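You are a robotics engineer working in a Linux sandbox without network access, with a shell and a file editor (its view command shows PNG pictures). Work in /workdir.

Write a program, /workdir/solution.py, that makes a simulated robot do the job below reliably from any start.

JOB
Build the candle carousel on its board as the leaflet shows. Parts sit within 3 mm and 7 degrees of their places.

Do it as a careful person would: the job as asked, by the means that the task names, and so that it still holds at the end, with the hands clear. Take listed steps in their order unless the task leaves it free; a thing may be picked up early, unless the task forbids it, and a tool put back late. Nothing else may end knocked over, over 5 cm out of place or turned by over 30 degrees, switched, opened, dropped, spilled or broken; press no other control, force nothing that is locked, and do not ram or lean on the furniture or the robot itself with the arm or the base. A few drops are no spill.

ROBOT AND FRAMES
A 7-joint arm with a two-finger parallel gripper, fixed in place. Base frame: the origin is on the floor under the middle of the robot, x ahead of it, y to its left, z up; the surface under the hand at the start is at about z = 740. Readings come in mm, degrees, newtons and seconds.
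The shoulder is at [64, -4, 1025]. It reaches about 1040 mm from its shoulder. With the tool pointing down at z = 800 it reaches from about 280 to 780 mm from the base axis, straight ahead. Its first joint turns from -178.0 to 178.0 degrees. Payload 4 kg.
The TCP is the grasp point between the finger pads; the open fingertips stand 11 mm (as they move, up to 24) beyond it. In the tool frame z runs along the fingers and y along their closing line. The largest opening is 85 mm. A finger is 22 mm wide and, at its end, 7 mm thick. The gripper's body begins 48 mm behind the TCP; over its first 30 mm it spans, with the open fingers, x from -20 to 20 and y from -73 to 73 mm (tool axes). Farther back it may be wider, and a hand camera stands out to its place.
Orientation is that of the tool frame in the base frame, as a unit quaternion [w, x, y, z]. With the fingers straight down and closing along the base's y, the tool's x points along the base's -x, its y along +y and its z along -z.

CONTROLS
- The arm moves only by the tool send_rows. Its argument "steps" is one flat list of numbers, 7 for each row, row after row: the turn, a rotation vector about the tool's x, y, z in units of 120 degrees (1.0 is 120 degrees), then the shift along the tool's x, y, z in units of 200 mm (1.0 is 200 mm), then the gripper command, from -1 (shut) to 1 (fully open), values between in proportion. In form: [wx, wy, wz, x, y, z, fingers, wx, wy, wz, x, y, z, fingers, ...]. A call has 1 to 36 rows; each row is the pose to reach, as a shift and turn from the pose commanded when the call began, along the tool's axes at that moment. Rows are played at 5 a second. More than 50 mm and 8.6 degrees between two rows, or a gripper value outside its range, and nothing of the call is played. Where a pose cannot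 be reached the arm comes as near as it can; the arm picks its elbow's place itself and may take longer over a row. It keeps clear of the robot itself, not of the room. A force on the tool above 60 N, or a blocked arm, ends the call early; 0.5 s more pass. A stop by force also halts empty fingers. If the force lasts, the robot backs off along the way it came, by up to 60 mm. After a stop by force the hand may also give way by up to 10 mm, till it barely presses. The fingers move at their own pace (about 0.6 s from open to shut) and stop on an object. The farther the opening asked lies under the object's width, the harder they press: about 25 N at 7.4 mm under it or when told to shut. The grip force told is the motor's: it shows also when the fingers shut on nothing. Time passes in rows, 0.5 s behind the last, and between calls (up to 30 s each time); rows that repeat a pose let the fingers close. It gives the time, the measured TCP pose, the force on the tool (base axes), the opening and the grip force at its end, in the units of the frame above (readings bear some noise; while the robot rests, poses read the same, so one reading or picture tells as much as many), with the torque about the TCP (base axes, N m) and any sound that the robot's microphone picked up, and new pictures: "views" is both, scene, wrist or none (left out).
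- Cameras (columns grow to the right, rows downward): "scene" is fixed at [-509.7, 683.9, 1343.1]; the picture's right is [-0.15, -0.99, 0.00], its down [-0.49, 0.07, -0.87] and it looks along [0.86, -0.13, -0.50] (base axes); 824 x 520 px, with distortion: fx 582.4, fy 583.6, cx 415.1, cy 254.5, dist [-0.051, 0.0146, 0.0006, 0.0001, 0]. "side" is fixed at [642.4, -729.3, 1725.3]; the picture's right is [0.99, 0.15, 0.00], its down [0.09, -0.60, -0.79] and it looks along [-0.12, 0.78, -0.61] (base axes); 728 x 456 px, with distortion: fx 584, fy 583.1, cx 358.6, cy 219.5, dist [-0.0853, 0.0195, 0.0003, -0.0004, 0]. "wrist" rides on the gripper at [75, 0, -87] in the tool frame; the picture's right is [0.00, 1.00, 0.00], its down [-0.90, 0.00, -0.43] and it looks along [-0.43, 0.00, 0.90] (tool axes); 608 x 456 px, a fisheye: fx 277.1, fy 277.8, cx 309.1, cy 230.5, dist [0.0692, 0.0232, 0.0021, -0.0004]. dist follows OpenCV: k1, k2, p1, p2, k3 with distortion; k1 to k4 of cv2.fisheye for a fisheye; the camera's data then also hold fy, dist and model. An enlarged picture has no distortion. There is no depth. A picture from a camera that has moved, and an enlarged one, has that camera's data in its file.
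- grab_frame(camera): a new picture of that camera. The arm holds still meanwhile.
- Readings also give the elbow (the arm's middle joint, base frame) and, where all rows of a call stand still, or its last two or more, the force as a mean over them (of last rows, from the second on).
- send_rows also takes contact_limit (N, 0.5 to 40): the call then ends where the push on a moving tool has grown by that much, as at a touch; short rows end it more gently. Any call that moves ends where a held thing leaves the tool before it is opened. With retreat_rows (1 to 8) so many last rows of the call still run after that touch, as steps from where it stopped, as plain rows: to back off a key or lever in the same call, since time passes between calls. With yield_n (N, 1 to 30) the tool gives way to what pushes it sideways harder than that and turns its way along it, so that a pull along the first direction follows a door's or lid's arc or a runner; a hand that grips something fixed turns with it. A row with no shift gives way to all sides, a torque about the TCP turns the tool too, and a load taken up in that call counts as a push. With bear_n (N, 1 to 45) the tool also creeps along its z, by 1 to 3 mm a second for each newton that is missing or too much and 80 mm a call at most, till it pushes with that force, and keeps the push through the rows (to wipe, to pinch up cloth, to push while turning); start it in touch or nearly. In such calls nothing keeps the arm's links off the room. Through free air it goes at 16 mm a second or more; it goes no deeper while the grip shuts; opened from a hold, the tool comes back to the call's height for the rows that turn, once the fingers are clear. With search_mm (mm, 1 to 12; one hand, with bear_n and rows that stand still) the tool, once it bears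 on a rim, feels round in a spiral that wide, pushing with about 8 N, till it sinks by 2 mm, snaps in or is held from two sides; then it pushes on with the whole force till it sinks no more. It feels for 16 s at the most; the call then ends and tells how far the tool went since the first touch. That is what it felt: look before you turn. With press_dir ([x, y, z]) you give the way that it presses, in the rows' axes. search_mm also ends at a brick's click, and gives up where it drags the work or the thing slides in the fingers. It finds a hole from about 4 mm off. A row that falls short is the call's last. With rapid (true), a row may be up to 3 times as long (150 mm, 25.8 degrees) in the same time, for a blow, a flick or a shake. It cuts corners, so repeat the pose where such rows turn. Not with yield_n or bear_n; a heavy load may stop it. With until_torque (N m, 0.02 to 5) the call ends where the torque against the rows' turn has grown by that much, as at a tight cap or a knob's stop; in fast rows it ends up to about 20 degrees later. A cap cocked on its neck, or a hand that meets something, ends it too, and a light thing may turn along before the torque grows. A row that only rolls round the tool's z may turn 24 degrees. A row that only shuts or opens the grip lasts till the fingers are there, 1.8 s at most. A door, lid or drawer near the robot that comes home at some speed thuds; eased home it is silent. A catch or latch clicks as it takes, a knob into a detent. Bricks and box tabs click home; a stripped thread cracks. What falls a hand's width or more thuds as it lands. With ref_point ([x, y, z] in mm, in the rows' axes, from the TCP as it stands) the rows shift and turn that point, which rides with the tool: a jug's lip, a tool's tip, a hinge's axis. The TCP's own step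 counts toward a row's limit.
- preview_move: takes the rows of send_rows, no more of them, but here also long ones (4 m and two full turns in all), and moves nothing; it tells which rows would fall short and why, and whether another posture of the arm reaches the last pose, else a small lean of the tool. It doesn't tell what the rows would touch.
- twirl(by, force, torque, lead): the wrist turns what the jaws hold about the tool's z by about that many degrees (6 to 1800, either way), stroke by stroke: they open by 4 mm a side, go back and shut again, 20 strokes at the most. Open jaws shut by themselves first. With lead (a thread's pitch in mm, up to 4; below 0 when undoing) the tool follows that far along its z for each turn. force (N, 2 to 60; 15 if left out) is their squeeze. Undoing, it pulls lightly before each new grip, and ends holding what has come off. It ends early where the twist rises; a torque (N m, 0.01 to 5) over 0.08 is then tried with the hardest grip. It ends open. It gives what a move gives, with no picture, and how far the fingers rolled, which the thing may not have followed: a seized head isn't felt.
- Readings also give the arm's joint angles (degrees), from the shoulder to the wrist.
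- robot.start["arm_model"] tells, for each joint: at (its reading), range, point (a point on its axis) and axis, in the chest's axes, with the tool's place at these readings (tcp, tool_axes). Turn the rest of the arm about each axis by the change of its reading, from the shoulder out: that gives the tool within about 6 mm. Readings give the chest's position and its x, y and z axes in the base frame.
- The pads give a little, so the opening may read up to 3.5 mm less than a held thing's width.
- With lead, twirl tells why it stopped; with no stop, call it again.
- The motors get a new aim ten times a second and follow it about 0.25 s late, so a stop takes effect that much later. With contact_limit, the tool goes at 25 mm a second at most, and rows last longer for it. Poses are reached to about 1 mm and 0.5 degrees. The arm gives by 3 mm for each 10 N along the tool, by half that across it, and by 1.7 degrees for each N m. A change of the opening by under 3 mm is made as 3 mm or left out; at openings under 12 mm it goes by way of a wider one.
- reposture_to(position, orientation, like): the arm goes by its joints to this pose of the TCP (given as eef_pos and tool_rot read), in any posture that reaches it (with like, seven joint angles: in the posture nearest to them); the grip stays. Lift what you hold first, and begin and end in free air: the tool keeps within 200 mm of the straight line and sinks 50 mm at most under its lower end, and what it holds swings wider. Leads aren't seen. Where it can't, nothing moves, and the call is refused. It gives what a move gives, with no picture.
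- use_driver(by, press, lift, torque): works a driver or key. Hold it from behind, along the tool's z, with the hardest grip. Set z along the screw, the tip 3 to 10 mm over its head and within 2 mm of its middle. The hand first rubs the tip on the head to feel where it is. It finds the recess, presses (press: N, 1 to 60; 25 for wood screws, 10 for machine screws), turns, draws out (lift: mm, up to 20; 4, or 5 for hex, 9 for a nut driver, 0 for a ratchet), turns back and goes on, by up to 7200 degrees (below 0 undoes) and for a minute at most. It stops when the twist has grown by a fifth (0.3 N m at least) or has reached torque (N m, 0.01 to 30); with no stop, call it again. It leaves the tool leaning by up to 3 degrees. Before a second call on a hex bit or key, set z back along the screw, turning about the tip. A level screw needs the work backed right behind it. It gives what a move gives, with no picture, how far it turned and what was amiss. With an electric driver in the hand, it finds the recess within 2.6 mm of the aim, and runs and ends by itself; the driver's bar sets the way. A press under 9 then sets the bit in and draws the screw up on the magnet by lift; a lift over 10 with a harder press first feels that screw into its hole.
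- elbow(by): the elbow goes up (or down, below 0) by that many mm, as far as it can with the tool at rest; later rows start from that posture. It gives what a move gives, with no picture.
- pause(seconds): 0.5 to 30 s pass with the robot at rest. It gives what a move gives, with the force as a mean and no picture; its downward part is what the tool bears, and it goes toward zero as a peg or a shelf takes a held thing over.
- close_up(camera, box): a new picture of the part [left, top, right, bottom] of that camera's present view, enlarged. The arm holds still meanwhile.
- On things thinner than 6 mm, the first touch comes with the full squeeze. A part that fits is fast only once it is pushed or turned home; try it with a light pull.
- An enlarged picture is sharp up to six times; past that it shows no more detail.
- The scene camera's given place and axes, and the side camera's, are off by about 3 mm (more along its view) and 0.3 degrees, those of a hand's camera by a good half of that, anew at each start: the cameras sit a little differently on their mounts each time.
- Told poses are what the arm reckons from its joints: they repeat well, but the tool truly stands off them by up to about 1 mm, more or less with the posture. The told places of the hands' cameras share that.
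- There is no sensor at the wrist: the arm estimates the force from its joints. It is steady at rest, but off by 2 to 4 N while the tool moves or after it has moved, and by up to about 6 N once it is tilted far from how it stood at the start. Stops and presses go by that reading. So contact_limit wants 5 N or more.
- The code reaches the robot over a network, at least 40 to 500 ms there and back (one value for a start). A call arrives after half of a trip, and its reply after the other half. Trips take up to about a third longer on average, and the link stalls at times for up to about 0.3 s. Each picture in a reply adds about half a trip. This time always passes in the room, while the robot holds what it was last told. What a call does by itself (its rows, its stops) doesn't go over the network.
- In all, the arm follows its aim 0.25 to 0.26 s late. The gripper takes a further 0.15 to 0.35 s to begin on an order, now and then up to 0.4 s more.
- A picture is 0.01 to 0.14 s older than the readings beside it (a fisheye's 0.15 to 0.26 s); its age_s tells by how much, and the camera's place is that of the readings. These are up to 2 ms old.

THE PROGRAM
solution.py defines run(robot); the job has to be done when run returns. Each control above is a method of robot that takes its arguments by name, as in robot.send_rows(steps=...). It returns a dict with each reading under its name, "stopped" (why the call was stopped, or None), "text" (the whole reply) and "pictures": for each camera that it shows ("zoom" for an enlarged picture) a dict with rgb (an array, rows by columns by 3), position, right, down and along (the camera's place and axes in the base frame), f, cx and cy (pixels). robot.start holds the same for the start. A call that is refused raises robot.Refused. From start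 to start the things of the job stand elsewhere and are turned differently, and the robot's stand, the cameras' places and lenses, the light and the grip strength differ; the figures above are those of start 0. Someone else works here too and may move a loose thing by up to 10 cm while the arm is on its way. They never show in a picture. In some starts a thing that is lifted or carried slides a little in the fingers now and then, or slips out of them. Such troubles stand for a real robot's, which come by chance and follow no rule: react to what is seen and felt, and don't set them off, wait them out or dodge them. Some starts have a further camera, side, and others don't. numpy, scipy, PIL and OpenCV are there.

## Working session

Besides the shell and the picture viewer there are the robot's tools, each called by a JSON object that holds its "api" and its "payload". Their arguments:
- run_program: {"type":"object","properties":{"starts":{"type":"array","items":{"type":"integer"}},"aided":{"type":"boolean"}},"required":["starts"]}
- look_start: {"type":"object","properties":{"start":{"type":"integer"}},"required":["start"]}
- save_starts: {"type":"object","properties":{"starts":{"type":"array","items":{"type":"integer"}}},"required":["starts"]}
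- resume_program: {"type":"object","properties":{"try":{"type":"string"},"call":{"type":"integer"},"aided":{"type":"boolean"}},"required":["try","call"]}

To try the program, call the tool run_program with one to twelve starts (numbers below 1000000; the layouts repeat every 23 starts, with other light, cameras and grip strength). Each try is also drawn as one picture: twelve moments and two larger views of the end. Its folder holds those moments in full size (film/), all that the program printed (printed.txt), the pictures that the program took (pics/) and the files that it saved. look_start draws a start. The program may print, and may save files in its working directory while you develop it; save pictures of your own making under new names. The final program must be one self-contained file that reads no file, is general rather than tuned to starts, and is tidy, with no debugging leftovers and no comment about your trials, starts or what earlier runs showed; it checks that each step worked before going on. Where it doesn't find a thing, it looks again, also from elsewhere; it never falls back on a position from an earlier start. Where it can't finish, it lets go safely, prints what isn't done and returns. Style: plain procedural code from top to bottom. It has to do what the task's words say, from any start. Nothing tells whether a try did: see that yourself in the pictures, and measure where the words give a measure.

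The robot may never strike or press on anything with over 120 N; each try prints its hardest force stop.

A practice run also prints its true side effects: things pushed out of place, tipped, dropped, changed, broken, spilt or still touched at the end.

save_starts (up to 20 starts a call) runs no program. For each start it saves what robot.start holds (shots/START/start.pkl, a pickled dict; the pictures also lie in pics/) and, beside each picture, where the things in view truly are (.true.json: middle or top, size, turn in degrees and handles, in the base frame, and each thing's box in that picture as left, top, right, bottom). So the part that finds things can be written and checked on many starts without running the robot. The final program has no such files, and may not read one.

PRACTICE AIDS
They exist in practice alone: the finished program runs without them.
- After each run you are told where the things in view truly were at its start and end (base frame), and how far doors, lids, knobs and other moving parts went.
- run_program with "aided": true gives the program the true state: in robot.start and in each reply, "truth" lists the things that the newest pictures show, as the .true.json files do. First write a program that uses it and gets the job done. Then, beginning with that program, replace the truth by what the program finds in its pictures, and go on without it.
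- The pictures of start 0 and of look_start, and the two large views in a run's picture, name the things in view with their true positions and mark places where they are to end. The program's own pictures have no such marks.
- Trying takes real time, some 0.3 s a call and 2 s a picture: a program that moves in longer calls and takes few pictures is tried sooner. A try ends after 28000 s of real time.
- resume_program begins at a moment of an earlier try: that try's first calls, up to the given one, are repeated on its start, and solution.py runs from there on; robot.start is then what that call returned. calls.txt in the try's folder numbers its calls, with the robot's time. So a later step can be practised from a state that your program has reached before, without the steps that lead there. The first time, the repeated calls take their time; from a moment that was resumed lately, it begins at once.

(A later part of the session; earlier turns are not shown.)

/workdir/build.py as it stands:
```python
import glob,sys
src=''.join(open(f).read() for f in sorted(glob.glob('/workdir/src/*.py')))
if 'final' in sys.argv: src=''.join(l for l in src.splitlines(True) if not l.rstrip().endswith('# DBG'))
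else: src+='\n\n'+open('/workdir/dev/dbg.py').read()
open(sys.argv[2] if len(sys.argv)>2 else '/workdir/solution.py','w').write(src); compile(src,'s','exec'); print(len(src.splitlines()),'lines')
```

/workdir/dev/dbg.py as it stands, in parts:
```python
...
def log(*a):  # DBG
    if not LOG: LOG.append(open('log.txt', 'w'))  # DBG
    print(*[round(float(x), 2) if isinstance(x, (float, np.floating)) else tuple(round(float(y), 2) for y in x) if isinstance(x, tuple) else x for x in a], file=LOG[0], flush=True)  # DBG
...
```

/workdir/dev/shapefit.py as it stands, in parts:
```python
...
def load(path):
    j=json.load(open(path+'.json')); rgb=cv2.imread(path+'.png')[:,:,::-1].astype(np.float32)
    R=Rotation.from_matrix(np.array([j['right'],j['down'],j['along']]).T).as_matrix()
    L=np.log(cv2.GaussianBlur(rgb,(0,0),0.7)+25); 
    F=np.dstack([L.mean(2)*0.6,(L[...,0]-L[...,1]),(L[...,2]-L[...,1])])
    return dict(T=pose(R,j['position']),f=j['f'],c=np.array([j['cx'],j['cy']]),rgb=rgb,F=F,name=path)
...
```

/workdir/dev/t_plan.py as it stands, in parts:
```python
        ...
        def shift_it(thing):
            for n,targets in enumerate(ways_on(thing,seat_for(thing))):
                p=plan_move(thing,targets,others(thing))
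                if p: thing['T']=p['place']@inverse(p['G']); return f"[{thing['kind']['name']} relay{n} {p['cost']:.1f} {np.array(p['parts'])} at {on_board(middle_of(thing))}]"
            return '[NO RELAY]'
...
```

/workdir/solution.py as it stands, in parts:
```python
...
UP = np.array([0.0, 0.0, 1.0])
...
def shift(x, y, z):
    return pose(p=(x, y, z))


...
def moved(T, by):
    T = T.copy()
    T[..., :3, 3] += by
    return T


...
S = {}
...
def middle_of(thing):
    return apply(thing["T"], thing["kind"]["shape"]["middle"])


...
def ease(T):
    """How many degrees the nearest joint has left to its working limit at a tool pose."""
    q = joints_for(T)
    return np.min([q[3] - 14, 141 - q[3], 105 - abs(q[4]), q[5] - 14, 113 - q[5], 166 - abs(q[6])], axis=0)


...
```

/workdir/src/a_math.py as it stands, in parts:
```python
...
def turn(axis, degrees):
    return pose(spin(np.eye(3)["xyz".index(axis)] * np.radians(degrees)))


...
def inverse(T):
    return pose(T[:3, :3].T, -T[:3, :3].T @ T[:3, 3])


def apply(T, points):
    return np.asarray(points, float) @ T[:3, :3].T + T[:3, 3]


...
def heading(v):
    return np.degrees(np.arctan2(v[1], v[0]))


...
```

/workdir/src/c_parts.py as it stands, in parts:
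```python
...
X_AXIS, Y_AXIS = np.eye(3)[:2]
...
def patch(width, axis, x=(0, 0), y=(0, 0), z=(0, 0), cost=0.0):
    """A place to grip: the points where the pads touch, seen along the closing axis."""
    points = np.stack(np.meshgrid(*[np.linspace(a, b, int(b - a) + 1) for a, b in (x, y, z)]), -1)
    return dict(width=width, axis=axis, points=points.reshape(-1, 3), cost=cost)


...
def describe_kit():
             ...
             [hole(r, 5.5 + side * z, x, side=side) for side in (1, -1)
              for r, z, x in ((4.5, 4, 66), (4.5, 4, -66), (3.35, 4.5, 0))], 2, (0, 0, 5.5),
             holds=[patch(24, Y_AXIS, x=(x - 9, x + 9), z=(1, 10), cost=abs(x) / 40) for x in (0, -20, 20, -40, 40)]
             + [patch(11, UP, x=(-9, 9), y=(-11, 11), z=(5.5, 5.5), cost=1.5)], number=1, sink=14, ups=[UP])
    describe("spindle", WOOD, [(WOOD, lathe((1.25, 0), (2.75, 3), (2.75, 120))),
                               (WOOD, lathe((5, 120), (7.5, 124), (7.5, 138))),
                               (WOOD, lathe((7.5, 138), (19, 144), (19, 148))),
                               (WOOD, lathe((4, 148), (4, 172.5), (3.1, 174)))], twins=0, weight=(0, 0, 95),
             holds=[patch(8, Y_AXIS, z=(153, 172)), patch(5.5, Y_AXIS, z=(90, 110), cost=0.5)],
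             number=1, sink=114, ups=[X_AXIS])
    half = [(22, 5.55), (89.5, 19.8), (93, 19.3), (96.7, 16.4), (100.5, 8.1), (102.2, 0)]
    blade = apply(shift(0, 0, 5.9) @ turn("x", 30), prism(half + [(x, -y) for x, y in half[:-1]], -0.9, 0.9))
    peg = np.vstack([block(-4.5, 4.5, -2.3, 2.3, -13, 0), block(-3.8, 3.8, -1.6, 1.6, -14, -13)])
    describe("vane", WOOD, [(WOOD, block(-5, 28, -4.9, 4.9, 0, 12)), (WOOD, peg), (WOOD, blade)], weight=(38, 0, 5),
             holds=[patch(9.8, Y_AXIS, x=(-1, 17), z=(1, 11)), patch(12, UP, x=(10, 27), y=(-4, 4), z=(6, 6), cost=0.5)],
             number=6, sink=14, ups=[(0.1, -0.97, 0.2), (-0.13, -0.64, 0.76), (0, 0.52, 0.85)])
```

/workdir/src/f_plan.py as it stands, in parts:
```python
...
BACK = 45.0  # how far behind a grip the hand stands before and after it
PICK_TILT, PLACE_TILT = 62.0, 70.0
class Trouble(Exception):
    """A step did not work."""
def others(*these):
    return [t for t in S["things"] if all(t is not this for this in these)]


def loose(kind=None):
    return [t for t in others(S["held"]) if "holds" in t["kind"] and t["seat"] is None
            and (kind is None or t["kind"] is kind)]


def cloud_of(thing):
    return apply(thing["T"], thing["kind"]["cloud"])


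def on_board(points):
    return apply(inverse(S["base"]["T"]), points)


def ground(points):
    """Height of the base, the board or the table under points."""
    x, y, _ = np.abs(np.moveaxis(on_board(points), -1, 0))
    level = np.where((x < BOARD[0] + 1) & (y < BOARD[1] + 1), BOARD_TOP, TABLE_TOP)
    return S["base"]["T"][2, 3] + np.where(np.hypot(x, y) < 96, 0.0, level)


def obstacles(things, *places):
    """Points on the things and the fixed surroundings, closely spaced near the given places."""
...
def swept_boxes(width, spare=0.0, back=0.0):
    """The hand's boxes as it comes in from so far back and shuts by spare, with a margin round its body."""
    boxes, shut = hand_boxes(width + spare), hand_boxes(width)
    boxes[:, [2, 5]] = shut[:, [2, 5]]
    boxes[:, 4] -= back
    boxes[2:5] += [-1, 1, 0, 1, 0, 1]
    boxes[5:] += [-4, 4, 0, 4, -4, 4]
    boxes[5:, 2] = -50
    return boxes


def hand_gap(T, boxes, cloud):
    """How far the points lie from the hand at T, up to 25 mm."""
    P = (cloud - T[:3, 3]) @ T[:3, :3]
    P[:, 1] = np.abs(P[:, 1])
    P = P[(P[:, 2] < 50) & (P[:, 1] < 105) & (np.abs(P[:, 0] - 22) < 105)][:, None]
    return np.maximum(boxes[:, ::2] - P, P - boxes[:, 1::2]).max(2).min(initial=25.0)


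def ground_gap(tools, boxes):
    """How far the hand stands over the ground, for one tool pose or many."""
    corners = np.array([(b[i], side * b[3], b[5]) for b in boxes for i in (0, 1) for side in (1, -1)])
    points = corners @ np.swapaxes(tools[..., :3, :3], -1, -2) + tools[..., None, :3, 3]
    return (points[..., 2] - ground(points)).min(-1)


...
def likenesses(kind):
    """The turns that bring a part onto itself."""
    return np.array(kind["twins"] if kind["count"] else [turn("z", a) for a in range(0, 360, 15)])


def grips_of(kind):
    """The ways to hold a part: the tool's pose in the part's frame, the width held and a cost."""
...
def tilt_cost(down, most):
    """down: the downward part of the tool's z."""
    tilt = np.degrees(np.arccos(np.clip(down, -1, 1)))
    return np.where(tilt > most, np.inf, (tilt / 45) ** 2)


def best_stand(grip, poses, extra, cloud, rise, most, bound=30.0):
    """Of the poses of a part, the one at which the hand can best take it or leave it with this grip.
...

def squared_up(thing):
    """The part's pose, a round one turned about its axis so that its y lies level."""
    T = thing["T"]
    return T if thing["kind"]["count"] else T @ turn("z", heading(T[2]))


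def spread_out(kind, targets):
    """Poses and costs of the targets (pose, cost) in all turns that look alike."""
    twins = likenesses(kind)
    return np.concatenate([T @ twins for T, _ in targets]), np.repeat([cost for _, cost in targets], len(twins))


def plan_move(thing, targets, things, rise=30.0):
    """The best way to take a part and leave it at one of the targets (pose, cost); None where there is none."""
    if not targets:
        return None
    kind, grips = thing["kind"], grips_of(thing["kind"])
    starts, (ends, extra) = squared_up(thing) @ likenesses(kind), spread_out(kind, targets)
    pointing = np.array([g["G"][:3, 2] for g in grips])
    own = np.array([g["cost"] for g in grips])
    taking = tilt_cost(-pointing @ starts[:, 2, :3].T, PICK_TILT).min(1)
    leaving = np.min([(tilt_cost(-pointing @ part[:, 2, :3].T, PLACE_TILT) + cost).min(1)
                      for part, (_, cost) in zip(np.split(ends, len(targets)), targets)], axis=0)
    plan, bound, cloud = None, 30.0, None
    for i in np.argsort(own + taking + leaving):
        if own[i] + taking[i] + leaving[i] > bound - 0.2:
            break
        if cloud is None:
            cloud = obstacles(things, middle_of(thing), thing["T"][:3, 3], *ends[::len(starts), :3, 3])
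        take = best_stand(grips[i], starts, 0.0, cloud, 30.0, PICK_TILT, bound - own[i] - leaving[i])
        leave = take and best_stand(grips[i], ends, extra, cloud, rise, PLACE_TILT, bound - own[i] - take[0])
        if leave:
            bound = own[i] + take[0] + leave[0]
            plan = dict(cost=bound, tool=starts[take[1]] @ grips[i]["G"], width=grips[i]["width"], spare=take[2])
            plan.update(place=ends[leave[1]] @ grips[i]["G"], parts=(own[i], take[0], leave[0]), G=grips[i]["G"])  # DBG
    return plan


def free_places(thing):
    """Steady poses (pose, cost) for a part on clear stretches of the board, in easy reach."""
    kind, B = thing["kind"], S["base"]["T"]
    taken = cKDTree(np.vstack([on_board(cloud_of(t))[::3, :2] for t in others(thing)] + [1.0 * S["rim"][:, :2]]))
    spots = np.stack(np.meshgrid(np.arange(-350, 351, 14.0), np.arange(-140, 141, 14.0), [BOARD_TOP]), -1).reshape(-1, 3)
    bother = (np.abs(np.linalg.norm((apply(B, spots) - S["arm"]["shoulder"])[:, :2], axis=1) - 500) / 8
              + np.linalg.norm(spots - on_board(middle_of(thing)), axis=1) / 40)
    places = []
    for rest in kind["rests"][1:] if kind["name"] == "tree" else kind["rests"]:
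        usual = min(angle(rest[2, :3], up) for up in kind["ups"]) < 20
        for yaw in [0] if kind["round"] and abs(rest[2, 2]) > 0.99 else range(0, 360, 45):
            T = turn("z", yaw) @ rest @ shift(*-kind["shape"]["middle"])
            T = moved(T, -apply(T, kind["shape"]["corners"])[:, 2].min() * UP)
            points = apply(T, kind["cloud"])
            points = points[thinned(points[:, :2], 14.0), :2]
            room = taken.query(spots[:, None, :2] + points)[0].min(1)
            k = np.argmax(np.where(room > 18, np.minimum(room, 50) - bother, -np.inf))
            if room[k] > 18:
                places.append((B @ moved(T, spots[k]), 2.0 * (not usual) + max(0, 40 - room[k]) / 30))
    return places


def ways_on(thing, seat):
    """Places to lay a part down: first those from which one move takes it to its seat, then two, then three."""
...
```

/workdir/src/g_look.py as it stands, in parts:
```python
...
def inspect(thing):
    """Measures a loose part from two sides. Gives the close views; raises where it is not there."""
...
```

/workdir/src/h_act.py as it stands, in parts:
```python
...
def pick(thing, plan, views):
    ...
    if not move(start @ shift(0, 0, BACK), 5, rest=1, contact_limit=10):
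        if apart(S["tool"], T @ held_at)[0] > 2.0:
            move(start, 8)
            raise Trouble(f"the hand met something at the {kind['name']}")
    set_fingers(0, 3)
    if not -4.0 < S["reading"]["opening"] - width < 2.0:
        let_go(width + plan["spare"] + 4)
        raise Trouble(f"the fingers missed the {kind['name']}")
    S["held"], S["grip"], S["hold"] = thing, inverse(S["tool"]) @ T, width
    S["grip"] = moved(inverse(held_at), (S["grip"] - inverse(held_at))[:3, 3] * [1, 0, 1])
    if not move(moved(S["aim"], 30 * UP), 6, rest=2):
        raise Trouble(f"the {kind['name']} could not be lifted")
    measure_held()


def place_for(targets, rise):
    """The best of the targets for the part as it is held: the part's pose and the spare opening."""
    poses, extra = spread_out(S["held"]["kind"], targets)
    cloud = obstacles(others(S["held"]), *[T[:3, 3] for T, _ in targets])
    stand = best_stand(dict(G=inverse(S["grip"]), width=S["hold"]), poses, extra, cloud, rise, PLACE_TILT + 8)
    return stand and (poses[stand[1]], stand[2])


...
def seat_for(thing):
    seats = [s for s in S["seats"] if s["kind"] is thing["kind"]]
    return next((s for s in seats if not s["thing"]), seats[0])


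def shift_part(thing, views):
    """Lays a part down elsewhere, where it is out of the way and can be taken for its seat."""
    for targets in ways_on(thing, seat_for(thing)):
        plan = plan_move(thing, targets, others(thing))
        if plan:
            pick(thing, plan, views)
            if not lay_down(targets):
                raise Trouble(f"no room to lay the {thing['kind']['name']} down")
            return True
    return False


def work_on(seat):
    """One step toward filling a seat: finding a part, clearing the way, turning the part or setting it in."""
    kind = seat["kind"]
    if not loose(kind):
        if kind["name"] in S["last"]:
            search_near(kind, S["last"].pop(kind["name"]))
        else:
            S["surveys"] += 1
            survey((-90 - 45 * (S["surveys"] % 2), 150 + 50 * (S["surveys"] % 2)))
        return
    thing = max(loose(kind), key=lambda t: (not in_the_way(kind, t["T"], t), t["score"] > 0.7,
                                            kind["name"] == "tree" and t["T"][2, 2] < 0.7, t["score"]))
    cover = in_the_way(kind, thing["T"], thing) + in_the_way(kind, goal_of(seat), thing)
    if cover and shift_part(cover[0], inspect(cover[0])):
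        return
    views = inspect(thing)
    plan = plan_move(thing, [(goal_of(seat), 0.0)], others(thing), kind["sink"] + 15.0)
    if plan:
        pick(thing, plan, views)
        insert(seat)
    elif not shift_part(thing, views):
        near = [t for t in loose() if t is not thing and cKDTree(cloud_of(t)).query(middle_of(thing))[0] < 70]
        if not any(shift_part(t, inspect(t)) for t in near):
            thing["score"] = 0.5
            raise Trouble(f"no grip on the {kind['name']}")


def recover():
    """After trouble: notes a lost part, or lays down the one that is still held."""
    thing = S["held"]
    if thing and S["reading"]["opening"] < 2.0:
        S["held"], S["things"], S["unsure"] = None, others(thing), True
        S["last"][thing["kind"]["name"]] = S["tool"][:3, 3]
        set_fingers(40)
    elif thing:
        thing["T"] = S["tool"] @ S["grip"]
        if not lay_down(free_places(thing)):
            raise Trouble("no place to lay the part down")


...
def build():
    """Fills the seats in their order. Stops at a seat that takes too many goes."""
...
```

```bash
cd /workdir
cat > dev/why.py <<'E'
def why(thing,things=None):
    kind=thing['kind']; gs=grips_of(kind); starts=squared_up(thing)@likenesses(kind)
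    cloud=obstacles(things or others(thing),middle_of(thing))
    T=np.concatenate([starts@g['G'] for g in gs]); W=np.repeat([g['width'] for g in gs],len(starts))
    tilt=np.degrees(np.arccos(np.clip(-T[:,2,2],-1,1))); m=tilt<PICK_TILT; T,W,tilt=T[m],W[m],tilt[m]
    e=np.min([ease(A) for A in (T,T@shift(0,0,-BACK),moved(T,30*UP))],0)
    g=np.zeros(len(T))
    for w in set(W): g[W==w]=ground_gap(T[W==w],swept_boxes(w,5,BACK))
    ok=np.flatnonzero((e>0)&(g>.8))
    h=np.array([hand_gap(T[k],swept_boxes(W[k],5,BACK),cloud) for k in ok[::len(ok)//300+1]])
    c=cloud_of(thing)
    print(kind['name'],'at',on_board(middle_of(thing)),'r',round(np.linalg.norm((middle_of(thing)-S['arm']['shoulder'])[:2])),'up',thing['T'][2,:3].round(2),'low',round((c[:,2]-ground(c)).min(),1),'n',len(T),'ease ok',(e>0).sum(),'max',e.max().round(),'ground ok',(g>.8).sum(),'both',len(ok),'hand max',h.max(initial=-99).round(1),(h>.8).sum(),'of',len(h))
E
cat > dev/t_why.py <<'E'
src=open('/workdir/dev/t_plan.py').read().split("    line=f'{s} leaflet")[0]
exec(open('/workdir/dev/why.py').read())
exec(src+'''
    print('start',s,S['arm'])
    for t in loose():
        if t['kind']['name'] in os.environ['K']: why(t)
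''')
E
K=vane python dev/t_why.py 0 11; K=tree,spindle,tealight python dev/t_why.py 1 3 11
```

```text
start 0 {'shoulder': array([  60.1,   -0.1, 1024.9]), 'side': np.float64(1.1810899175870868), 'upper': np.float64(420.71303544222314), 'fore': np.float64(314.33879357876344), 'hand': np.float64(309.5000155199814)}
vane at [-124.8   82.6   -1.5] r 668 up [-0. -0.  1.] low 2.6 n 322 ease ok 102 max 44.0 ground ok 294 both 102 hand max 6.2 60 of 102
vane at [-170.8   82.6   -1.6] r 682 up [-0. -0.  1.] low 2.5 n 322 ease ok 126 max 38.0 ground ok 294 both 126 hand max 5.9 62 of 126
vane at [-312.3  -45.9   -8. ] r 632 up [ 0.1 -1.   0.2] low -0.8 n 176 ease ok 120 max 38.0 ground ok 69 both 45 hand max 22.9 41 of 45
vane at [-216.7   82.6   -1.6] r 698 up [-0. -0.  1.] low 2.5 n 322 ease ok 126 max 32.0 ground ok 294 both 126 hand max 5.9 62 of 126
vane at [-350.9   79.7  -16.6] r 758 up [-0.  -0.3  1. ] low -0.9 n 308 ease ok 0 max -14.0 ground ok 207 both 0 hand max -99.0 0 of 0
vane at [-262.5   82.7   -1.5] r 717 up [-0. -0.  1.] low 2.8 n 308 ease ok 168 max 37.0 ground ok 287 both 168 hand max 5.9 78 of 168
start 11 {'shoulder': array([  60. ,   -0.1, 1024.8]), 'side': np.float64(1.198707225595376), 'upper': np.float64(420.7937508138559), 'fore': np.float64(314.46215433953694), 'hand': np.float64(309.499964264287)}
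vane at [-171.    83.8   -2. ] r 683 up [-0. -0.  1.] low 1.9 n 322 ease ok 126 max 38.0 ground ok 294 both 126 hand max 5.2 56 of 126
vane at [-124.9   84.    -2.2] r 670 up [-0. -0.  1.] low 1.8 n 322 ease ok 122 max 43.0 ground ok 294 both 122 hand max 5.3 58 of 122
vane at [-262.7   83.8   -1.8] r 719 up [-0. -0.  1.] low 2.3 n 322 ease ok 168 max 36.0 ground ok 294 both 168 hand max 5.7 72 of 168
vane at [-358.4  -35.   -15.7] r 668 up [-0.2 -0.4  0.9] low -0.5 n 336 ease ok 217 max 47.0 ground ok 216 both 165 hand max 23.7 146 of 165
vane at [-216.9   83.8   -1.9] r 700 up [-0. -0.  1.] low 2.1 n 322 ease ok 126 max 32.0 ground ok 294 both 126 hand max 5.4 62 of 126
vane at [-357.3  122.8   -8.4] r 798 up [ 0.1 -1.   0.2] low 0.6 n 176 ease ok 42 max 33.0 ground ok 67 both 16 hand max 9.3 16 of 16
start 1 {'shoulder': array([  60.2,    0.1, 1024.7]), 'side': np.float64(1.1692726868421746), 'upper': np.float64(420.7308214098964), 'fore': np.float64(314.406638235851), 'hand': np.float64(309.5000534566093)}
tealight at [-121.8 -174.1  -12.9] r 314 up [-0.5  0.1  0.8] low 0.8 n 3828 ease ok 1544 max 42.0 ground ok 1102 both 295 hand max 12.4 257 of 295
tealight at [-289.6  -40.3  -10. ] r 514 up [-0.  -0.1  1. ] low -2.1 n 3810 ease ok 2656 max 46.0 ground ok 960 both 752 hand max 25.0 248 of 251
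tealight at [ -10.6 -137.5  -10. ] r 325 up [ 0.1 -0.1  1. ] low -2.3 n 3810 ease ok 2067 max 42.0 ground ok 1039 both 695 hand max 18.2 212 of 232
tealight at [-305.  -135.9  -11.3] r 449 up [-0. -0.  1.] low -1.8 n 4272 ease ok 2744 max 46.0 ground ok 1040 both 842 hand max 19.9 280 of 281
tree at [308.8  51.1  17.5] r 597 up [-0. -0.  1.] low -1.6 n 6312 ease ok 3694 max 47.0 ground ok 4846 both 3066 hand max 19.4 80 of 279
tree at [190.7 237.4  -7.7] r 724 up [ 1.  -0.1 -0.2] low 9.4 n 3619 ease ok 1042 max 42.0 ground ok 1966 both 596 hand max -4.6 0 of 298
tree at [340.1  -1.4  16.8] r 571 up [-0. -0.  1.] low -2.3 n 6312 ease ok 3792 max 47.0 ground ok 4686 both 3051 hand max 23.1 188 of 278
spindle at [255.2 255.2 -22. ] r 760 up [ 1.  -0.1  0.1] low -4.4 n 2904 ease ok 571 max 33.0 ground ok 727 both 63 hand max -18.7 0 of 63
start 3 {'shoulder': array([  60.1,   -0.1, 1025.1]), 'side': np.float64(1.200792977992504), 'upper': np.float64(420.75893270364304), 'fore': np.float64(314.3572383212304), 'hand': np.float64(309.5005771774495)}
tealight at [-353.8  -98.9   -9.9] r 432 up [0.1 0.  1. ] low -2.1 n 3810 ease ok 2839 max 46.0 ground ok 1170 both 945 hand max 18.4 192 of 237
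tealight at [-358.6 -177.7  -14.4] r 386 up [-0.4  0.2  0.9] low 0.6 n 3702 ease ok 2276 max 45.0 ground ok 1186 both 803 hand max 13.1 249 of 268
tealight at [ -27.9 -177.4  -14.2] r 219 up [-0.4 -0.1  0.9] low 0.5 n 3740 ease ok 943 max 36.0 ground ok 1225 both 149 hand max 7.5 142 of 149
tealight at [-166.6 -176.3  -14.2] r 254 up [-0.5 -0.1  0.9] low -0.2 n 3786 ease ok 1307 max 38.0 ground ok 1052 both 248 hand max 10.3 230 of 248
tree at [367.4  68.4  18. ] r 618 up [ 0. -0.  1.] low -1.0 n 6312 ease ok 3569 max 47.0 ground ok 5052 both 3072 hand max 25.0 219 of 280
tree at [263.2  81.5   3.8] r 566 up [-0.9 -0.   0.5] low 0.4 n 4863 ease ok 2045 max 46.0 ground ok 1107 both 581 hand max 4.4 33 of 291
tree at [240.9  55.2   0.4] r 531 up [ 1.  -0.1  0.1] low 2.1 n 3827 ease ok 2268 max 47.0 ground ok 726 both 688 hand max -1.3 0 of 230
spindle at [196.9 131.6  13.8] r 578 up [ 1.  -0.1 -0.2] low 0.1 n 2890 ease ok 1566 max 47.0 ground ok 2184 both 1192 hand max -1.0 0 of 298
start 11 {'shoulder': array([  60. ,   -0.1, 1024.8]), 'side': np.float64(1.198707225595376), 'upper': np.float64(420.7937508138559), 'fore': np.float64(314.46215433953694), 'hand': np.float64(309.499964264287)}
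tealight at [-272.5 -126.3  -10.2] r 543 up [-0.  -0.1  1. ] low -1.7 n 3894 ease ok 2627 max 47.0 ground ok 1055 both 830 hand max 25.0 277 of 277
tealight at [ -41.1 -157.8   -9.6] r 415 up [0.1 0.  1. ] low -1.0 n 3894 ease ok 2584 max 46.0 ground ok 1576 both 1117 hand max 12.3 274 of 280
tealight at [-369.8 -133.5   -9.8] r 601 up [-0.1 -0.   1. ] low -1.1 n 3894 ease ok 2410 max 46.0 ground ok 1829 both 1285 hand max 9.1 237 of 257
tealight at [-182.8 -131.8   -9.8] r 490 up [-0.1 -0.   1. ] low -1.8 n 3894 ease ok 2783 max 47.0 ground ok 1022 both 849 hand max 23.6 282 of 283
tree at [268.5 183.8   4. ] r 776 up [ 0. -0.  1.] low -3.0 n 6312 ease ok 1495 max 35.0 ground ok 3076 both 758 hand max -2.1 0 of 253
tree at [172.7 253.8 -25.6] r 825 up [ 1.   0.1 -0.1] low -6.9 n 3577 ease ok 581 max 32.0 ground ok 8 both 2 hand max -4.2 0 of 2
tree at [277.6  86.4  17.2] r 686 up [0. 0. 1.] low -1.8 n 6312 ease ok 2839 max 45.0 ground ok 4803 both 2325 hand max 11.9 52 of 291
spindle at [279.3 -19.9  -6. ] r 588 up [ 1.  -0.   0.1] low -0.4 n 2904 ease ok 1322 max 47.0 ground ok 1253 both 796 hand max 12.9 217 of 266
```

```bash
cd /workdir; cat >> dev/why.py <<'E'
    if len(ok) and (h>.8).sum()<len(h)*.1:
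        from collections import Counter
        C=Counter(); srcs=[(t['kind']['name']+str(on_board(middle_of(t))[:2].round()),cloud_of(t)) for t in others(thing)]+[('room',S['room']),('rim',apply(S['base']['T'],S['rim']))]
        for k in ok[::len(ok)//100+1]:
            C[tuple(n for n,c in srcs if hand_gap(T[k],swept_boxes(W[k],5,BACK),c)<.8)]+=1
        print('      ',C.most_common(5))
E
K=tree,spindle python dev/t_why.py 1 11 | grep -v "^start"; python - <<'E'
import pickle,numpy as np
for s in [0,1,2,3,4,5,6,7,8,10,11,12]:
    ts,room=pickle.load(open(f'/tmp/things{s}.pkl','rb')); B=ts[0]['T']; P=(room-B[:3,3])@B[:3,:3]; P=P[P[:,2]<-29] if len(P) else P
    print(s,[tuple(int(v) for v in p[:2]) for p in P[::8]])
E
```

```text
tree at [308.8  51.1  17.5] r 597 up [-0. -0.  1.] low -1.6 n 6312 ease ok 3694 max 47.0 ground ok 4846 both 3066 hand max 19.4 80 of 279
tree at [190.7 237.4  -7.7] r 724 up [ 1.  -0.1 -0.2] low 9.4 n 3619 ease ok 1042 max 42.0 ground ok 1966 both 596 hand max -4.6 0 of 298
       [(('room',), 40), (('post[236. 115.]', 'post[170. 115.]', 'room'), 33), (('post[170. 115.]', 'room'), 16), (('post[236. 115.]', 'room'), 11)]
tree at [340.1  -1.4  16.8] r 571 up [-0. -0.  1.] low -2.3 n 6312 ease ok 3792 max 47.0 ground ok 4686 both 3051 hand max 23.1 188 of 278
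spindle at [255.2 255.2 -22. ] r 760 up [ 1.  -0.1  0.1] low -4.4 n 2904 ease ok 571 max 33.0 ground ok 727 both 63 hand max -18.7 0 of 63
       [(('room',), 46), (('post[236. 115.]', 'room'), 9), (('racks[-22.  13.]', 'post[236. 115.]', 'room'), 5), (('tree[191. 237.]', 'room'), 1), (('racks[-22.  13.]', 'room'), 1)]
tree at [268.5 183.8   4. ] r 776 up [ 0. -0.  1.] low -3.0 n 6312 ease ok 1495 max 35.0 ground ok 3076 both 758 hand max -2.1 0 of 253
       [(('post[235. 115.]',), 44), (('post[235. 115.]', 'tree[278.  86.]'), 21), (('post[235. 115.]', 'post[170. 116.]'), 20), (('racks[-22.  14.]', 'post[235. 115.]', 'tree[278.  86.]'), 6), (('racks[-22.  14.]', 'post[235. 115.]', 'post[170. 116.]', 'tree[278.  86.]'), 3)]
tree at [172.7 253.8 -25.6] r 825 up [ 1.   0.1 -0.1] low -6.9 n 3577 ease ok 581 max 32.0 ground ok 8 both 2 hand max -4.2 0 of 2
       [(('post[170. 116.]',), 1), (('post[235. 115.]', 'post[170. 116.]'), 1)]
tree at [277.6  86.4  17.2] r 686 up [0. 0. 1.] low -1.8 n 6312 ease ok 2839 max 45.0 ground ok 4803 both 2325 hand max 11.9 52 of 291
spindle at [279.3 -19.9  -6. ] r 588 up [ 1.  -0.   0.1] low -0.4 n 2904 ease ok 1322 max 47.0 ground ok 1253 both 796 hand max 12.9 217 of 266
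0 []
1 [(-274, 229), (-234, 229), (-194, 234), (-154, 244), (-114, 249), (-74, 260), (-34, 265), (135, 305), (175, 305), (215, 175), (255, 175), (295, 175), (334, 175), (375, 175)]
2 [(-209, 299), (-169, 299), (-129, 299)]
3 [(-129, 330), (-89, 330)]
4 []
5 [(-505, 224), (-465, 220), (-425, 214), (-385, 214), (-345, 209), (-305, 204), (-265, 205), (-225, 200), (-185, 200), (-145, 199)]
6 [(-179, 290), (-139, 290), (-99, 295)]
7 [(-239, 249), (-199, 239), (-159, 229), (-119, 229)]
8 [(-180, 269), (-140, 269), (-99, 274), (-60, 284)]
10 []
11 []
12 [(-274, 265), (-234, 260), (-194, 260)]
```

```bash
cd /workdir; python - <<'E'
p='src/c_parts.py'; s=open(p).read()
s=s.replace("holds=[patch(8, Y_AXIS, z=(153, 172)), patch(5.5, Y_AXIS, z=(90, 110), cost=0.5)],",
"holds=[patch(8, Y_AXIS, z=(153, 172))]\n             + [patch(5.5, Y_AXIS, z=(z - 10, z + 10), cost=(130 - z) / 60) for z in (100, 75, 50, 25)],")
open(p,'w').write(s)
p='src/f_plan.py'; s=open(p).read()
s=s.replace('''def squared_up(thing):
    """The part's pose, a round one turned about its axis so that its y lies level."""
    T = thing["T"]
    return T if thing["kind"]["count"] else T @ turn("z", heading(T[2]))
''','''def taken_as(thing):
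    """Poses (pose, cost) as which a part can be taken: a round one with its y level, and a vane
    also a little rolled, since the fingers roll its block square as they shut."""
    T = thing["T"]
    if thing["kind"]["name"] == "vane":
        return [(T @ shift(0, 0, 6) @ turn("x", a) @ shift(0, 0, -6), abs(a) / 8) for a in (0, -12, 12, -24, 24)]
    return [(T if thing["kind"]["count"] else T @ turn("z", heading(T[2])), 0.0)]
''')
a=s.index("    starts, (ends, extra) ="); b=s.index("    plan, bound, cloud = None")
s=s[:a]+'''    (starts, surcharge), (ends, extra) = spread_out(kind, taken_as(thing)), spread_out(kind, targets)
    pointing, own = np.array([g["G"][:3, 2] for g in grips]), np.array([g["cost"] for g in grips])
    taking = (tilt_cost(-pointing @ starts[:, 2, :3].T, PICK_TILT) + surcharge).min(1)
    leaving = (tilt_cost(-pointing @ ends[:, 2, :3].T, PLACE_TILT) + extra).min(1)
'''+s[b:]
s=s.replace("*ends[::len(starts), :3, 3])","*[T[:3, 3] for T, _ in targets])")
s=s.replace("best_stand(grips[i], starts, 0.0, cloud","best_stand(grips[i], starts, surcharge, cloud")
s=s.replace('''plan = dict(cost=bound, tool=starts[take[1]] @ grips[i]["G"], width=grips[i]["width"], spare=take[2])''','''plan = dict(grips[i], cost=bound, tool=starts[take[1]] @ grips[i]["G"], spare=take[2])''')
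s=s.replace(''', parts=(own[i], take[0], leave[0]), G=grips[i]["G"])''',''', parts=(own[i], take[0], leave[0]))''')
s=s.replace('''def free_places(thing):''','''def can_take(thing, things):
    return plan_move(thing, taken_as(thing), things) is not None


def free_places(thing):''')
s=s.replace("boxes[5:] += [-4, 4, 0, 4, -4, 4]","boxes[5:] += [-3, 3, 0, 3, -3, 3]")
open(p,'w').write(s)
p='src/h_act.py'; s=open(p).read()
s=s.replace('''    S["held"], S["grip"], S["hold"] = thing, inverse(S["tool"]) @ T, width
    S["grip"] = moved(inverse(held_at), (S["grip"] - inverse(held_at))[:3, 3] * [1, 0, 1])
''','''    S["held"], S["hold"] = thing, width
    S["grip"] = moved(inverse(plan["G"]), (inverse(S["tool"]) @ T @ held_at)[:3, 3] * [1, 0, 1])
''')
s=s.replace('''    for targets in ways_on(thing, seat_for(thing)):
        plan =''','''    for targets in ways_on(thing, seat_for(thing)) if can_take(thing, others(thing)) else []:
        plan =''')
a=s.index('        near = [t for t in loose() if t is not thing and cKDTree'); b=s.index('def recover')
s=s[:a]+'''        near = sorted((cKDTree(cloud_of(t)).query(middle_of(thing))[0], k, t) for k, t in enumerate(loose()) if t is not thing)
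        near = [t for distance, _, t in near if distance < 170]
        near = [t for t in near if can_take(thing, others(thing, t))] or near * can_take(thing, others(thing, *near))
        if not any(shift_part(t, inspect(t)) for t in near):
            thing["score"] = 0.5
            raise Trouble(f"no grip on the {kind['name']}")


'''+s[b:]
open(p,'w').write(s)
p='dev/why.py'; s=open(p).read()
s=s.replace("starts=squared_up(thing)@likenesses(kind)","starts=spread_out(kind,taken_as(thing))[0]")
open(p,'w').write(s)
p='dev/t_plan.py'; s=open(p).read()
s=s.replace("            for n,targets in enumerate(ways_on","            if not can_take(thing,others(thing)): return '[NO TAKE]'\n            for n,targets in enumerate(ways_on")
s=s.replace("    line=f'{s} leaflet","    S['room']=S['room'][on_board(S['room'])[:,0]<50]\n    line=f'{s} leaflet")
open(p,'w').write(s)
E
python build.py; (python dev/t_plan.py 0 1  > /tmp/p1.txt 2>&1 & python dev/t_plan.py 3 11 > /tmp/p2.txt 2>&1; wait); cat /tmp/p1.txt /tmp/p2.txt
```

```text
1789 lines
0 leaflet None:  teal 1.2 teal 1.1 teal 1.2 teal 1.4 turn 0.5 3s[tree relay0 6.7 [1.2 1.5 4.1] at [-238.   -98.    -6.5]] tree 3.8(51/45 s10 [1.  1.7 1.1]) 2s tree 2.9(35/45 s10 [1.  0.8 1.1])[tree relay0 5.4 [0.8 0.3 4.3] at [-168.  -112.    -6.5]] tree 4.2(51/45 s10 [1.  2.1 1.1]) 2s post 1.0 post 1.0 beam 0.8 10s spin 5.7(40/60 s5 [0.7 3.1 1.9]) 2s hub 0.6 vane 3.1(12/0 s10 [0.5 2.4 0.2]) 3s vane 0.8[vane relay0 7.3 [1.6 0.4 5.3] at [-182.   -70.   -11.4]] vane 2.2(40/15 s10 [0.8 0.9 0.5]) 21s vane 1.3[vane relay0 8.0 [0.7 5.  2.2] at [-168.   -70.    -4.1]] vane 1.7 25s vane 1.5
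1 leaflet [-275.  230.  -30.]: [tealight relay0 2.9 [0.8 0.5 1.5] at [-224.  -98.  -10.]] teal 1.1 4s teal 1.1 teal 2.2 teal 1.1 turn 0.3[tree relay0 4.9 [0.8 0.1 4.1] at [-280.   -56.    -6.5]] tree 3.8(51/45 s10 [1.  1.7 1.1]) 2s tree 0.9 tree 0.8 post 0.5 post 0.5 beam 0.9[spindle relay0 4.1 [0.5 0.4 3.3] at [-252.  -112.    -5.6]] spin 2.7(38/45 s10 [0.4 1.2 1.1]) 2s hub 0.5 vane 1.1 vane 0.9 vane 1.1 vane 1.4 vane 1.2 vane 1.4
{'base': 0, 'racks': 0, 'hub': 2416, 'post': 713, 'tealight': 482, 'tree': 676, 'turntable': 4912, 'beam': 3993, 'spindle': 1452, 'vane': 1092}
3 leaflet [-130.  330.  -30.]:  teal 1.1 teal 1.8[tealight relay0 4.0 [0.9 0.5 2.6] at [-308.  -98.  -10.]] teal 1.4 4s[tealight relay0 3.8 [0.8 1.1 1.9] at [-308.  -98.  -10.]] teal 1.4 4s turn 0.4 3s tree 0.9 cover[NO TAKE] tree 4.7(13/60 s10 [1.  1.6 2.1]) 6s cover[spindle relay0 6.7 [2.1 0.6 4. ] at [ -0.  126.   -5.6]] tree 4.3(39/45 s10 [1.4 1.7 1.2]) 23s post 0.5 post 0.5 beam 1.4 9s spin 2.5(38/45 s10 [0.4 1.  1.1]) hub 0.6 vane 0.7[vane relay0 7.5 [1.6 0.4 5.5] at [-280.   -70.   -11.4]] vane 2.8(41/0 s10 [0.5 2.1 0.2]) 14s vane 1.1 vane 1.4 vane 1.2 vane 2.3(17/15 s10 [0.4 1.1 0.8]) 2s
11 leaflet None:  teal 1.2 teal 1.1 teal 1.2 teal 1.1 turn 0.3[NO TAKE][NO TAKE][NO TAKE] tree NONE 2s[NO TAKE][NO TAKE][NO TAKE] tree NONE 15s tree 1.2 post 1.0 post 1.0 beam 0.7 spin 3.9(24/60 s10 [0.8 1.3 1.9]) hub 0.5 vane 0.9 vane 2.1 vane 1.2 vane 1.6 vane 1.1[vane relay0 8.3 [1.6 0.3 6.4] at [-196.   -84.   -11.4]] vane 3.1(29/0 s10 [0.6 2.2 0.3]) 24s
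{'base': 0, 'racks': 0, 'hub': 2416, 'post': 713, 'tealight': 482, 'tree': 676, 'turntable': 4912, 'beam': 3993, 'spindle': 1452, 'vane': 1092}
```

{"api": "run_program", "payload": {"starts": [0,2,5,7]}}

```text
start 0: the program ran to its end; ended at 378 s after 176 calls; force stops 0; side effects: carousel disc is still touched; picture: runs/008_start0/film.png
truly, at the start (base frame, mm): carousel tealight middle [20.0, 592.0, 755.0], turned 35.0 degrees; carousel tealight middle [119.0, 520.0, 761.0], turned -148.0 degrees; carousel tealight middle [178.0, 492.0, 761.0], turned 131.0 degrees; carousel tealight middle [240.0, 417.0, 761.0], turned -67.0 degrees; carousel post middle [622.0, 396.0, 832.0], turned -45.0 degrees; carousel post middle [668.0, 350.0, 832.0], turned -45.0 degrees; carousel turntable middle [556.0, 130.0, 776.0], turned -70.0 degrees; little tree middle [749.0, 109.0, 751.0], turned 78.0 degrees; little tree middle [692.0, 484.0, 752.0], turned 138.0 degrees; little tree middle [675.0, 265.0, 770.0], turned -5.0 degrees; carousel beam middle [498.0, 251.0, 757.0], turned 45.0 degrees; carousel spindle middle [761.0, 321.0, 757.0], turned -158.0 degrees; carousel hub middle [295.0, 526.0, 778.0], turned 110.0 degrees; carousel vane middle [229.0, 740.0, 754.0], turned -18.0 degrees; carousel vane middle [168.0, 624.0, 763.0], turned 152.0 degrees; carousel vane middle [293.0, 680.0, 768.0], turned 45.0 degrees
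truly, at the end (base frame, mm): carousel tealight middle [424.0, 365.0, 773.0], turned 15.0 degrees; carousel tealight middle [416.0, 507.0, 773.0], turned -169.0 degrees; carousel tealight middle [350.0, 432.0, 773.0], turned 128.0 degrees; carousel tealight middle [491.0, 439.0, 773.0], turned -131.0 degrees; carousel post middle [622.0, 396.0, 832.0], turned -45.0 degrees; carousel post middle [668.0, 350.0, 832.0], turned -45.0 degrees; carousel turntable middle [423.0, 439.0, 804.0], turned -45.0 degrees; little tree middle [749.0, 109.0, 751.0], turned 78.0 degrees; little tree middle [692.0, 484.0, 752.0], turned 138.0 degrees; little tree middle [675.0, 265.0, 770.0], turned 3.0 degrees; carousel beam middle [498.0, 251.0, 757.0], turned 45.0 degrees; carousel spindle middle [761.0, 321.0, 757.0], turned -158.0 degrees; carousel hub middle [245.0, 507.0, 778.0], turned 109.0 degrees; carousel vane middle [229.0, 740.0, 754.0], turned -18.0 degrees; carousel vane middle [168.0, 624.0, 763.0], turned 152.0 degrees; carousel vane middle [293.0, 680.0, 768.0], turned 45.0 degrees
 the part down.
At 377 s: no place to lay the part down.
At 377 s: no place to lay the part down.
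At 377 s: no place to lay the part down.
At 377 s: no place to lay the part down.
At 377 s: no place to lay the part down.
At 377 s: no place to lay the part down.
At 377 s: no place to lay the part down.
At 377 s: no place to lay the part down.
At 377 s: no place to lay the part down.
At 377 s: no place to lay the part down.
At 377 s: no place to lay the part down.
At 377 s: no place to lay the part down.
At 377 s: no place to lay the part down.
At 377 s: no place to lay the part down.
At 377 s: no place to lay the part down.
At 377 s: no place to lay the part down.
At 377 s: no place to lay the part down.
At 377 s: no place to lay the part down.
At 377 s: no place to lay the part down.
At 377 s: no place to lay the part down.
At 377 s: no place to lay the part down.
At 377 s: no place to lay the part down.
At 377 s: no place to lay the part down.
At 377 s: no place to lay the part down.
At 377 s: no place to lay the part down.
At 377 s: no place to lay the part down.
At 377 s: no place to lay the part down.
At 377 s: no place to lay the part down.
At 377 s: no place to lay the part down.
At 377 s: no place to lay the part down.
At 377 s: no place to lay the part down.
At 377 s: no place to lay the part down.
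At 377 s: no place to lay the part down.
At 377 s: no place to lay the part down.
At 377 s: no place to lay the part down.
At 377 s: no place to lay the part down.
At 377 s: no place to lay the part down.
At 377 s: no place to lay the part down.
At 377 s: no place to lay the part down.
At 377 s: no place to lay the part down.
At 377 s: no place to lay the part down.
At 377 s: no place to lay the part down.
At 377 s: no place to lay the part down.
At 377 s: no place to lay the part down.
At 377 s: no place to lay the part down.
At 377 s: no place to lay the part down.
At 377 s: no place to lay the part down.
At 377 s: no place to lay the part down.
At 377 s: no place to lay the part down.
At 377 s: no place to lay the part down.
At 377 s: no place to lay the part down.
At 377 s: no place to lay the part down.
At 377 s: no place to lay the part down.
At 377 s: no place to lay the part down.
At 377 s: no place to lay the part down.
At 377 s: no place to lay the part down.
At 377 s: no place to lay the part down.
At 377 s: no place to lay the part down.
Not done: turntable, tree, tree, tree, post, post, beam, spindle, hub, vane, vane, vane, vane, vane, vane

start 2: the program ran to its end; ended at 961 s after 461 calls; force stops 0; side effects: none; picture: runs/008_start2/film.png
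truly, at the start (base frame, mm): carousel tealight middle [280.0, 483.0, 756.0], turned 61.0 degrees; carousel tealight middle [635.0, 423.0, 755.0], turned 9.0 degrees; carousel tealight middle [309.0, 274.0, 761.0], turned 105.0 degrees; carousel tealight middle [307.0, 154.0, 761.0], turned -88.0 degrees; carousel post middle [570.0, -60.0, 832.0], turned -90.0 degrees; carousel post middle [570.0, -125.0, 832.0], turned -90.0 degrees; carousel turntable middle [431.0, -248.0, 776.0], turned -89.0 degrees; little tree middle [649.0, -210.0, 777.0], turned 118.0 degrees; little tree middle [338.0, -331.0, 751.0], turned -156.0 degrees; little tree middle [308.0, -197.0, 789.0], turned 86.0 degrees; carousel beam middle [343.0, -78.0, 757.0], turned -170.0 degrees; carousel spindle middle [522.0, -234.0, 769.0], turned 62.0 degrees; carousel hub middle [406.0, 266.0, 778.0], turned -153.0 degrees; carousel vane middle [538.0, 465.0, 768.0], turned 0.0 degrees; carousel vane middle [538.0, 419.0, 768.0], turned 0.0 degrees; carousel vane middle [433.0, 467.0, 755.0], turned 80.0 degrees
truly, at the end (base frame, mm): carousel tealight middle [371.0, 363.0, 761.0], turned 88.0 degrees; carousel tealight middle [636.0, 423.0, 755.0], turned 10.0 degrees; carousel tealight middle [507.0, 62.0, 773.0], turned 84.0 degrees; carousel tealight middle [307.0, 154.0, 761.0], turned -88.0 degrees; carousel post middle [570.0, -60.0, 832.0], turned -90.0 degrees; carousel post middle [570.0, -125.0, 832.0], turned -90.0 degrees; carousel turntable middle [431.0, -248.0, 776.0], turned -89.0 degrees; little tree middle [649.0, -210.0, 777.0], turned 118.0 degrees; little tree middle [338.0, -331.0, 751.0], turned -156.0 degrees; little tree middle [308.0, -197.0, 789.0], turned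 86.0 degrees; carousel beam middle [343.0, -78.0, 757.0], turned -170.0 degrees; carousel spindle middle [523.0, -231.0, 769.0], turned 63.0 degrees; carousel hub middle [406.0, 266.0, 778.0], turned -153.0 degrees; carousel vane middle [538.0, 465.0, 768.0], turned 0.0 degrees; carousel vane middle [538.0, 419.0, 768.0], turned 0.0 degrees; carousel vane middle [433.0, 467.0, 755.0], turned 80.0 degrees
At 182 s: the tealight does not sit right.
At 360 s: the tealight does not sit right.
At 452 s: the tealight does not sit right.
At 548 s: the tealight does not sit right.
At 640 s: the tealight does not sit right.
At 732 s: the tealight does not sit right.
At 824 s: the tealight does not sit right.
At 917 s: the tealight does not sit right.
Not done: tealight, tealight, tealight, turntable, tree, tree, tree, post, post, beam, spindle, hub, vane, vane, vane, vane, vane, vane

start 5: the program ran to its end; ended at 850 s after 421 calls; force stops 0; side effects: none; picture: runs/008_start5/film.png
truly, at the start (base frame, mm): carousel tealight middle [385.0, 264.0, 761.0], turned -62.0 degrees; carousel tealight middle [277.0, 326.0, 755.0], turned -117.0 degrees; carousel tealight middle [319.0, -15.0, 761.0], turned -33.0 degrees; carousel tealight middle [352.0, 169.0, 761.0], turned -145.0 degrees; carousel post middle [570.0, -210.0, 832.0], turned -90.0 degrees; carousel post middle [570.0, -275.0, 832.0], turned -90.0 degrees; carousel turntable middle [354.0, -309.0, 776.0], turned 138.0 degrees; little tree middle [515.0, -367.0, 789.0], turned 155.0 degrees; little tree middle [613.0, -207.0, 789.0], turned 16.0 degrees; little tree middle [434.0, -312.0, 768.0], turned 111.0 degrees; carousel beam middle [380.0, -225.0, 757.0], turned 0.0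 degrees; carousel spindle middle [461.0, -411.0, 764.0], turned 94.0 degrees; carousel hub middle [429.0, 187.0, 778.0], turned -169.0 degrees; carousel vane middle [538.0, 315.0, 768.0], turned 0.0 degrees; carousel vane middle [538.0, 269.0, 768.0], turned 0.0 degrees; carousel vane middle [538.0, 223.0, 768.0], turned 0.0 degrees
truly, at the end (base frame, mm): carousel tealight middle [503.0, 12.0, 773.0], turned -136.0 degrees; carousel tealight middle [403.0, -92.0, 776.0], turned 124.0 degrees; carousel tealight middle [505.0, -88.0, 773.0], turned -1.0 degrees; carousel tealight middle [403.0, 9.0, 773.0], turned -33.0 degrees; carousel post middle [570.0, -210.0, 832.0], turned -90.0 degrees; carousel post middle [570.0, -275.0, 832.0], turned -90.0 degrees; carousel turntable middle [353.0, -308.0, 776.0], turned 138.0 degrees; little tree middle [515.0, -367.0, 789.0], turned 155.0 degrees; little tree middle [613.0, -207.0, 789.0], turned 16.0 degrees; little tree middle [434.0, -312.0, 768.0], turned 111.0 degrees; carousel beam middle [380.0, -225.0, 757.0], turned 0.0 degrees; carousel spindle middle [461.0, -411.0, 764.0], turned 94.0 degrees; carousel hub middle [429.0, 187.0, 778.0], turned -169.0 degrees; carousel vane middle [538.0, 315.0, 768.0], turned 0.0 degrees; carousel vane middle [538.0, 269.0, 768.0], turned 0.0 degrees; carousel vane middle [538.0, 223.0, 768.0], turned 0.0 degrees
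At 158 s: the tealight does not sit right.
At 347 s: the tealight does not sit right.
At 376 s: the hand met something at the tealight.
At 491 s: the tealight does not sit right.
At 546 s: the tealight is not where it was seen.
At 646 s: the tealight does not sit right.
At 658 s: the tealight is not where it was seen.
At 680 s: the tealight is not where it was seen.
At 703 s: the tealight is not where it was seen.
At 805 s: the tealight is not where it was seen.
At 828 s: the tealight is not where it was seen.
At 850 s: the tealight is not where it was seen.
Not done: tealight, turntable, tree, tree, tree, post, post, beam, spindle, hub, vane, vane, vane, vane, vane, vane

start 7: the program ran to its end; ended at 810 s after 406 calls; force stops 0; side effects: none; picture: runs/008_start7/film.png
truly, at the start (base frame, mm): carousel tealight middle [147.0, 522.0, 761.0], turned -146.0 degrees; carousel tealight middle [217.0, 477.0, 761.0], turned 172.0 degrees; carousel tealight middle [341.0, 401.0, 761.0], turned 48.0 degrees; carousel tealight middle [268.0, 267.0, 756.0], turned -137.0 degrees; carousel post middle [657.0, 290.0, 832.0], turned -45.0 degrees; carousel post middle [703.0, 244.0, 832.0], turned -45.0 degrees; carousel turntable middle [642.0, 17.0, 776.0], turned 105.0 degrees; little tree middle [844.0, 273.0, 752.0], turned -61.0 degrees; little tree middle [800.0, 169.0, 789.0], turned 55.0 degrees; little tree middle [542.0, 207.0, 789.0], turned 47.0 degrees; carousel beam middle [534.0, 145.0, 757.0], turned 45.0 degrees; carousel spindle middle [589.0, 267.0, 769.0], turned -169.0 degrees; carousel hub middle [250.0, 392.0, 778.0], turned 146.0 degrees; carousel vane middle [263.0, 639.0, 768.0], turned 45.0 degrees; carousel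 vane middle [296.0, 606.0, 768.0], turned 45.0 degrees; carousel vane middle [328.0, 574.0, 768.0], turned 45.0 degrees
truly, at the end (base frame, mm): carousel tealight middle [159.0, 490.0, 761.0], turned -41.0 degrees; carousel tealight middle [239.0, 492.0, 761.0], turned 162.0 degrees; carousel tealight middle [479.0, 171.0, 761.0], turned -4.0 degrees; carousel tealight middle [267.0, 266.0, 756.0], turned -137.0 degrees; carousel post middle [658.0, 290.0, 832.0], turned -45.0 degrees; carousel post middle [704.0, 244.0, 832.0], turned -45.0 degrees; carousel turntable middle [643.0, 16.0, 776.0], turned 105.0 degrees; little tree middle [844.0, 273.0, 752.0], turned -61.0 degrees; little tree middle [801.0, 168.0, 789.0], turned 55.0 degrees; little tree middle [542.0, 207.0, 789.0], turned 47.0 degrees; carousel beam middle [534.0, 145.0, 757.0], turned 45.0 degrees; carousel spindle middle [586.0, 266.0, 769.0], turned -168.0 degrees; carousel hub middle [250.0, 392.0, 778.0], turned 146.0 degrees; carousel vane middle [264.0, 638.0, 768.0], turned 45.0 degrees; carousel vane middle [296.0, 606.0, 768.0], turned 45.0 degrees; carousel vane middle [329.0, 573.0, 768.0], turned 45.0 degrees
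At 133 s: the tealight does not sit right.
At 245 s: the tealight does not sit right.
At 367 s: the tealight does not sit right.
At 478 s: the tealight does not sit right.
At 581 s: the tealight does not sit right.
At 680 s: the tealight does not sit right.
At 756 s: the base is not as it was.
At 794 s: the base is not as it was.
Not done: tealight, tealight, tealight, tealight, turntable, tree, tree, tree, post, post, beam, spindle, hub, vane, vane, vane, vane, vane, vane
```

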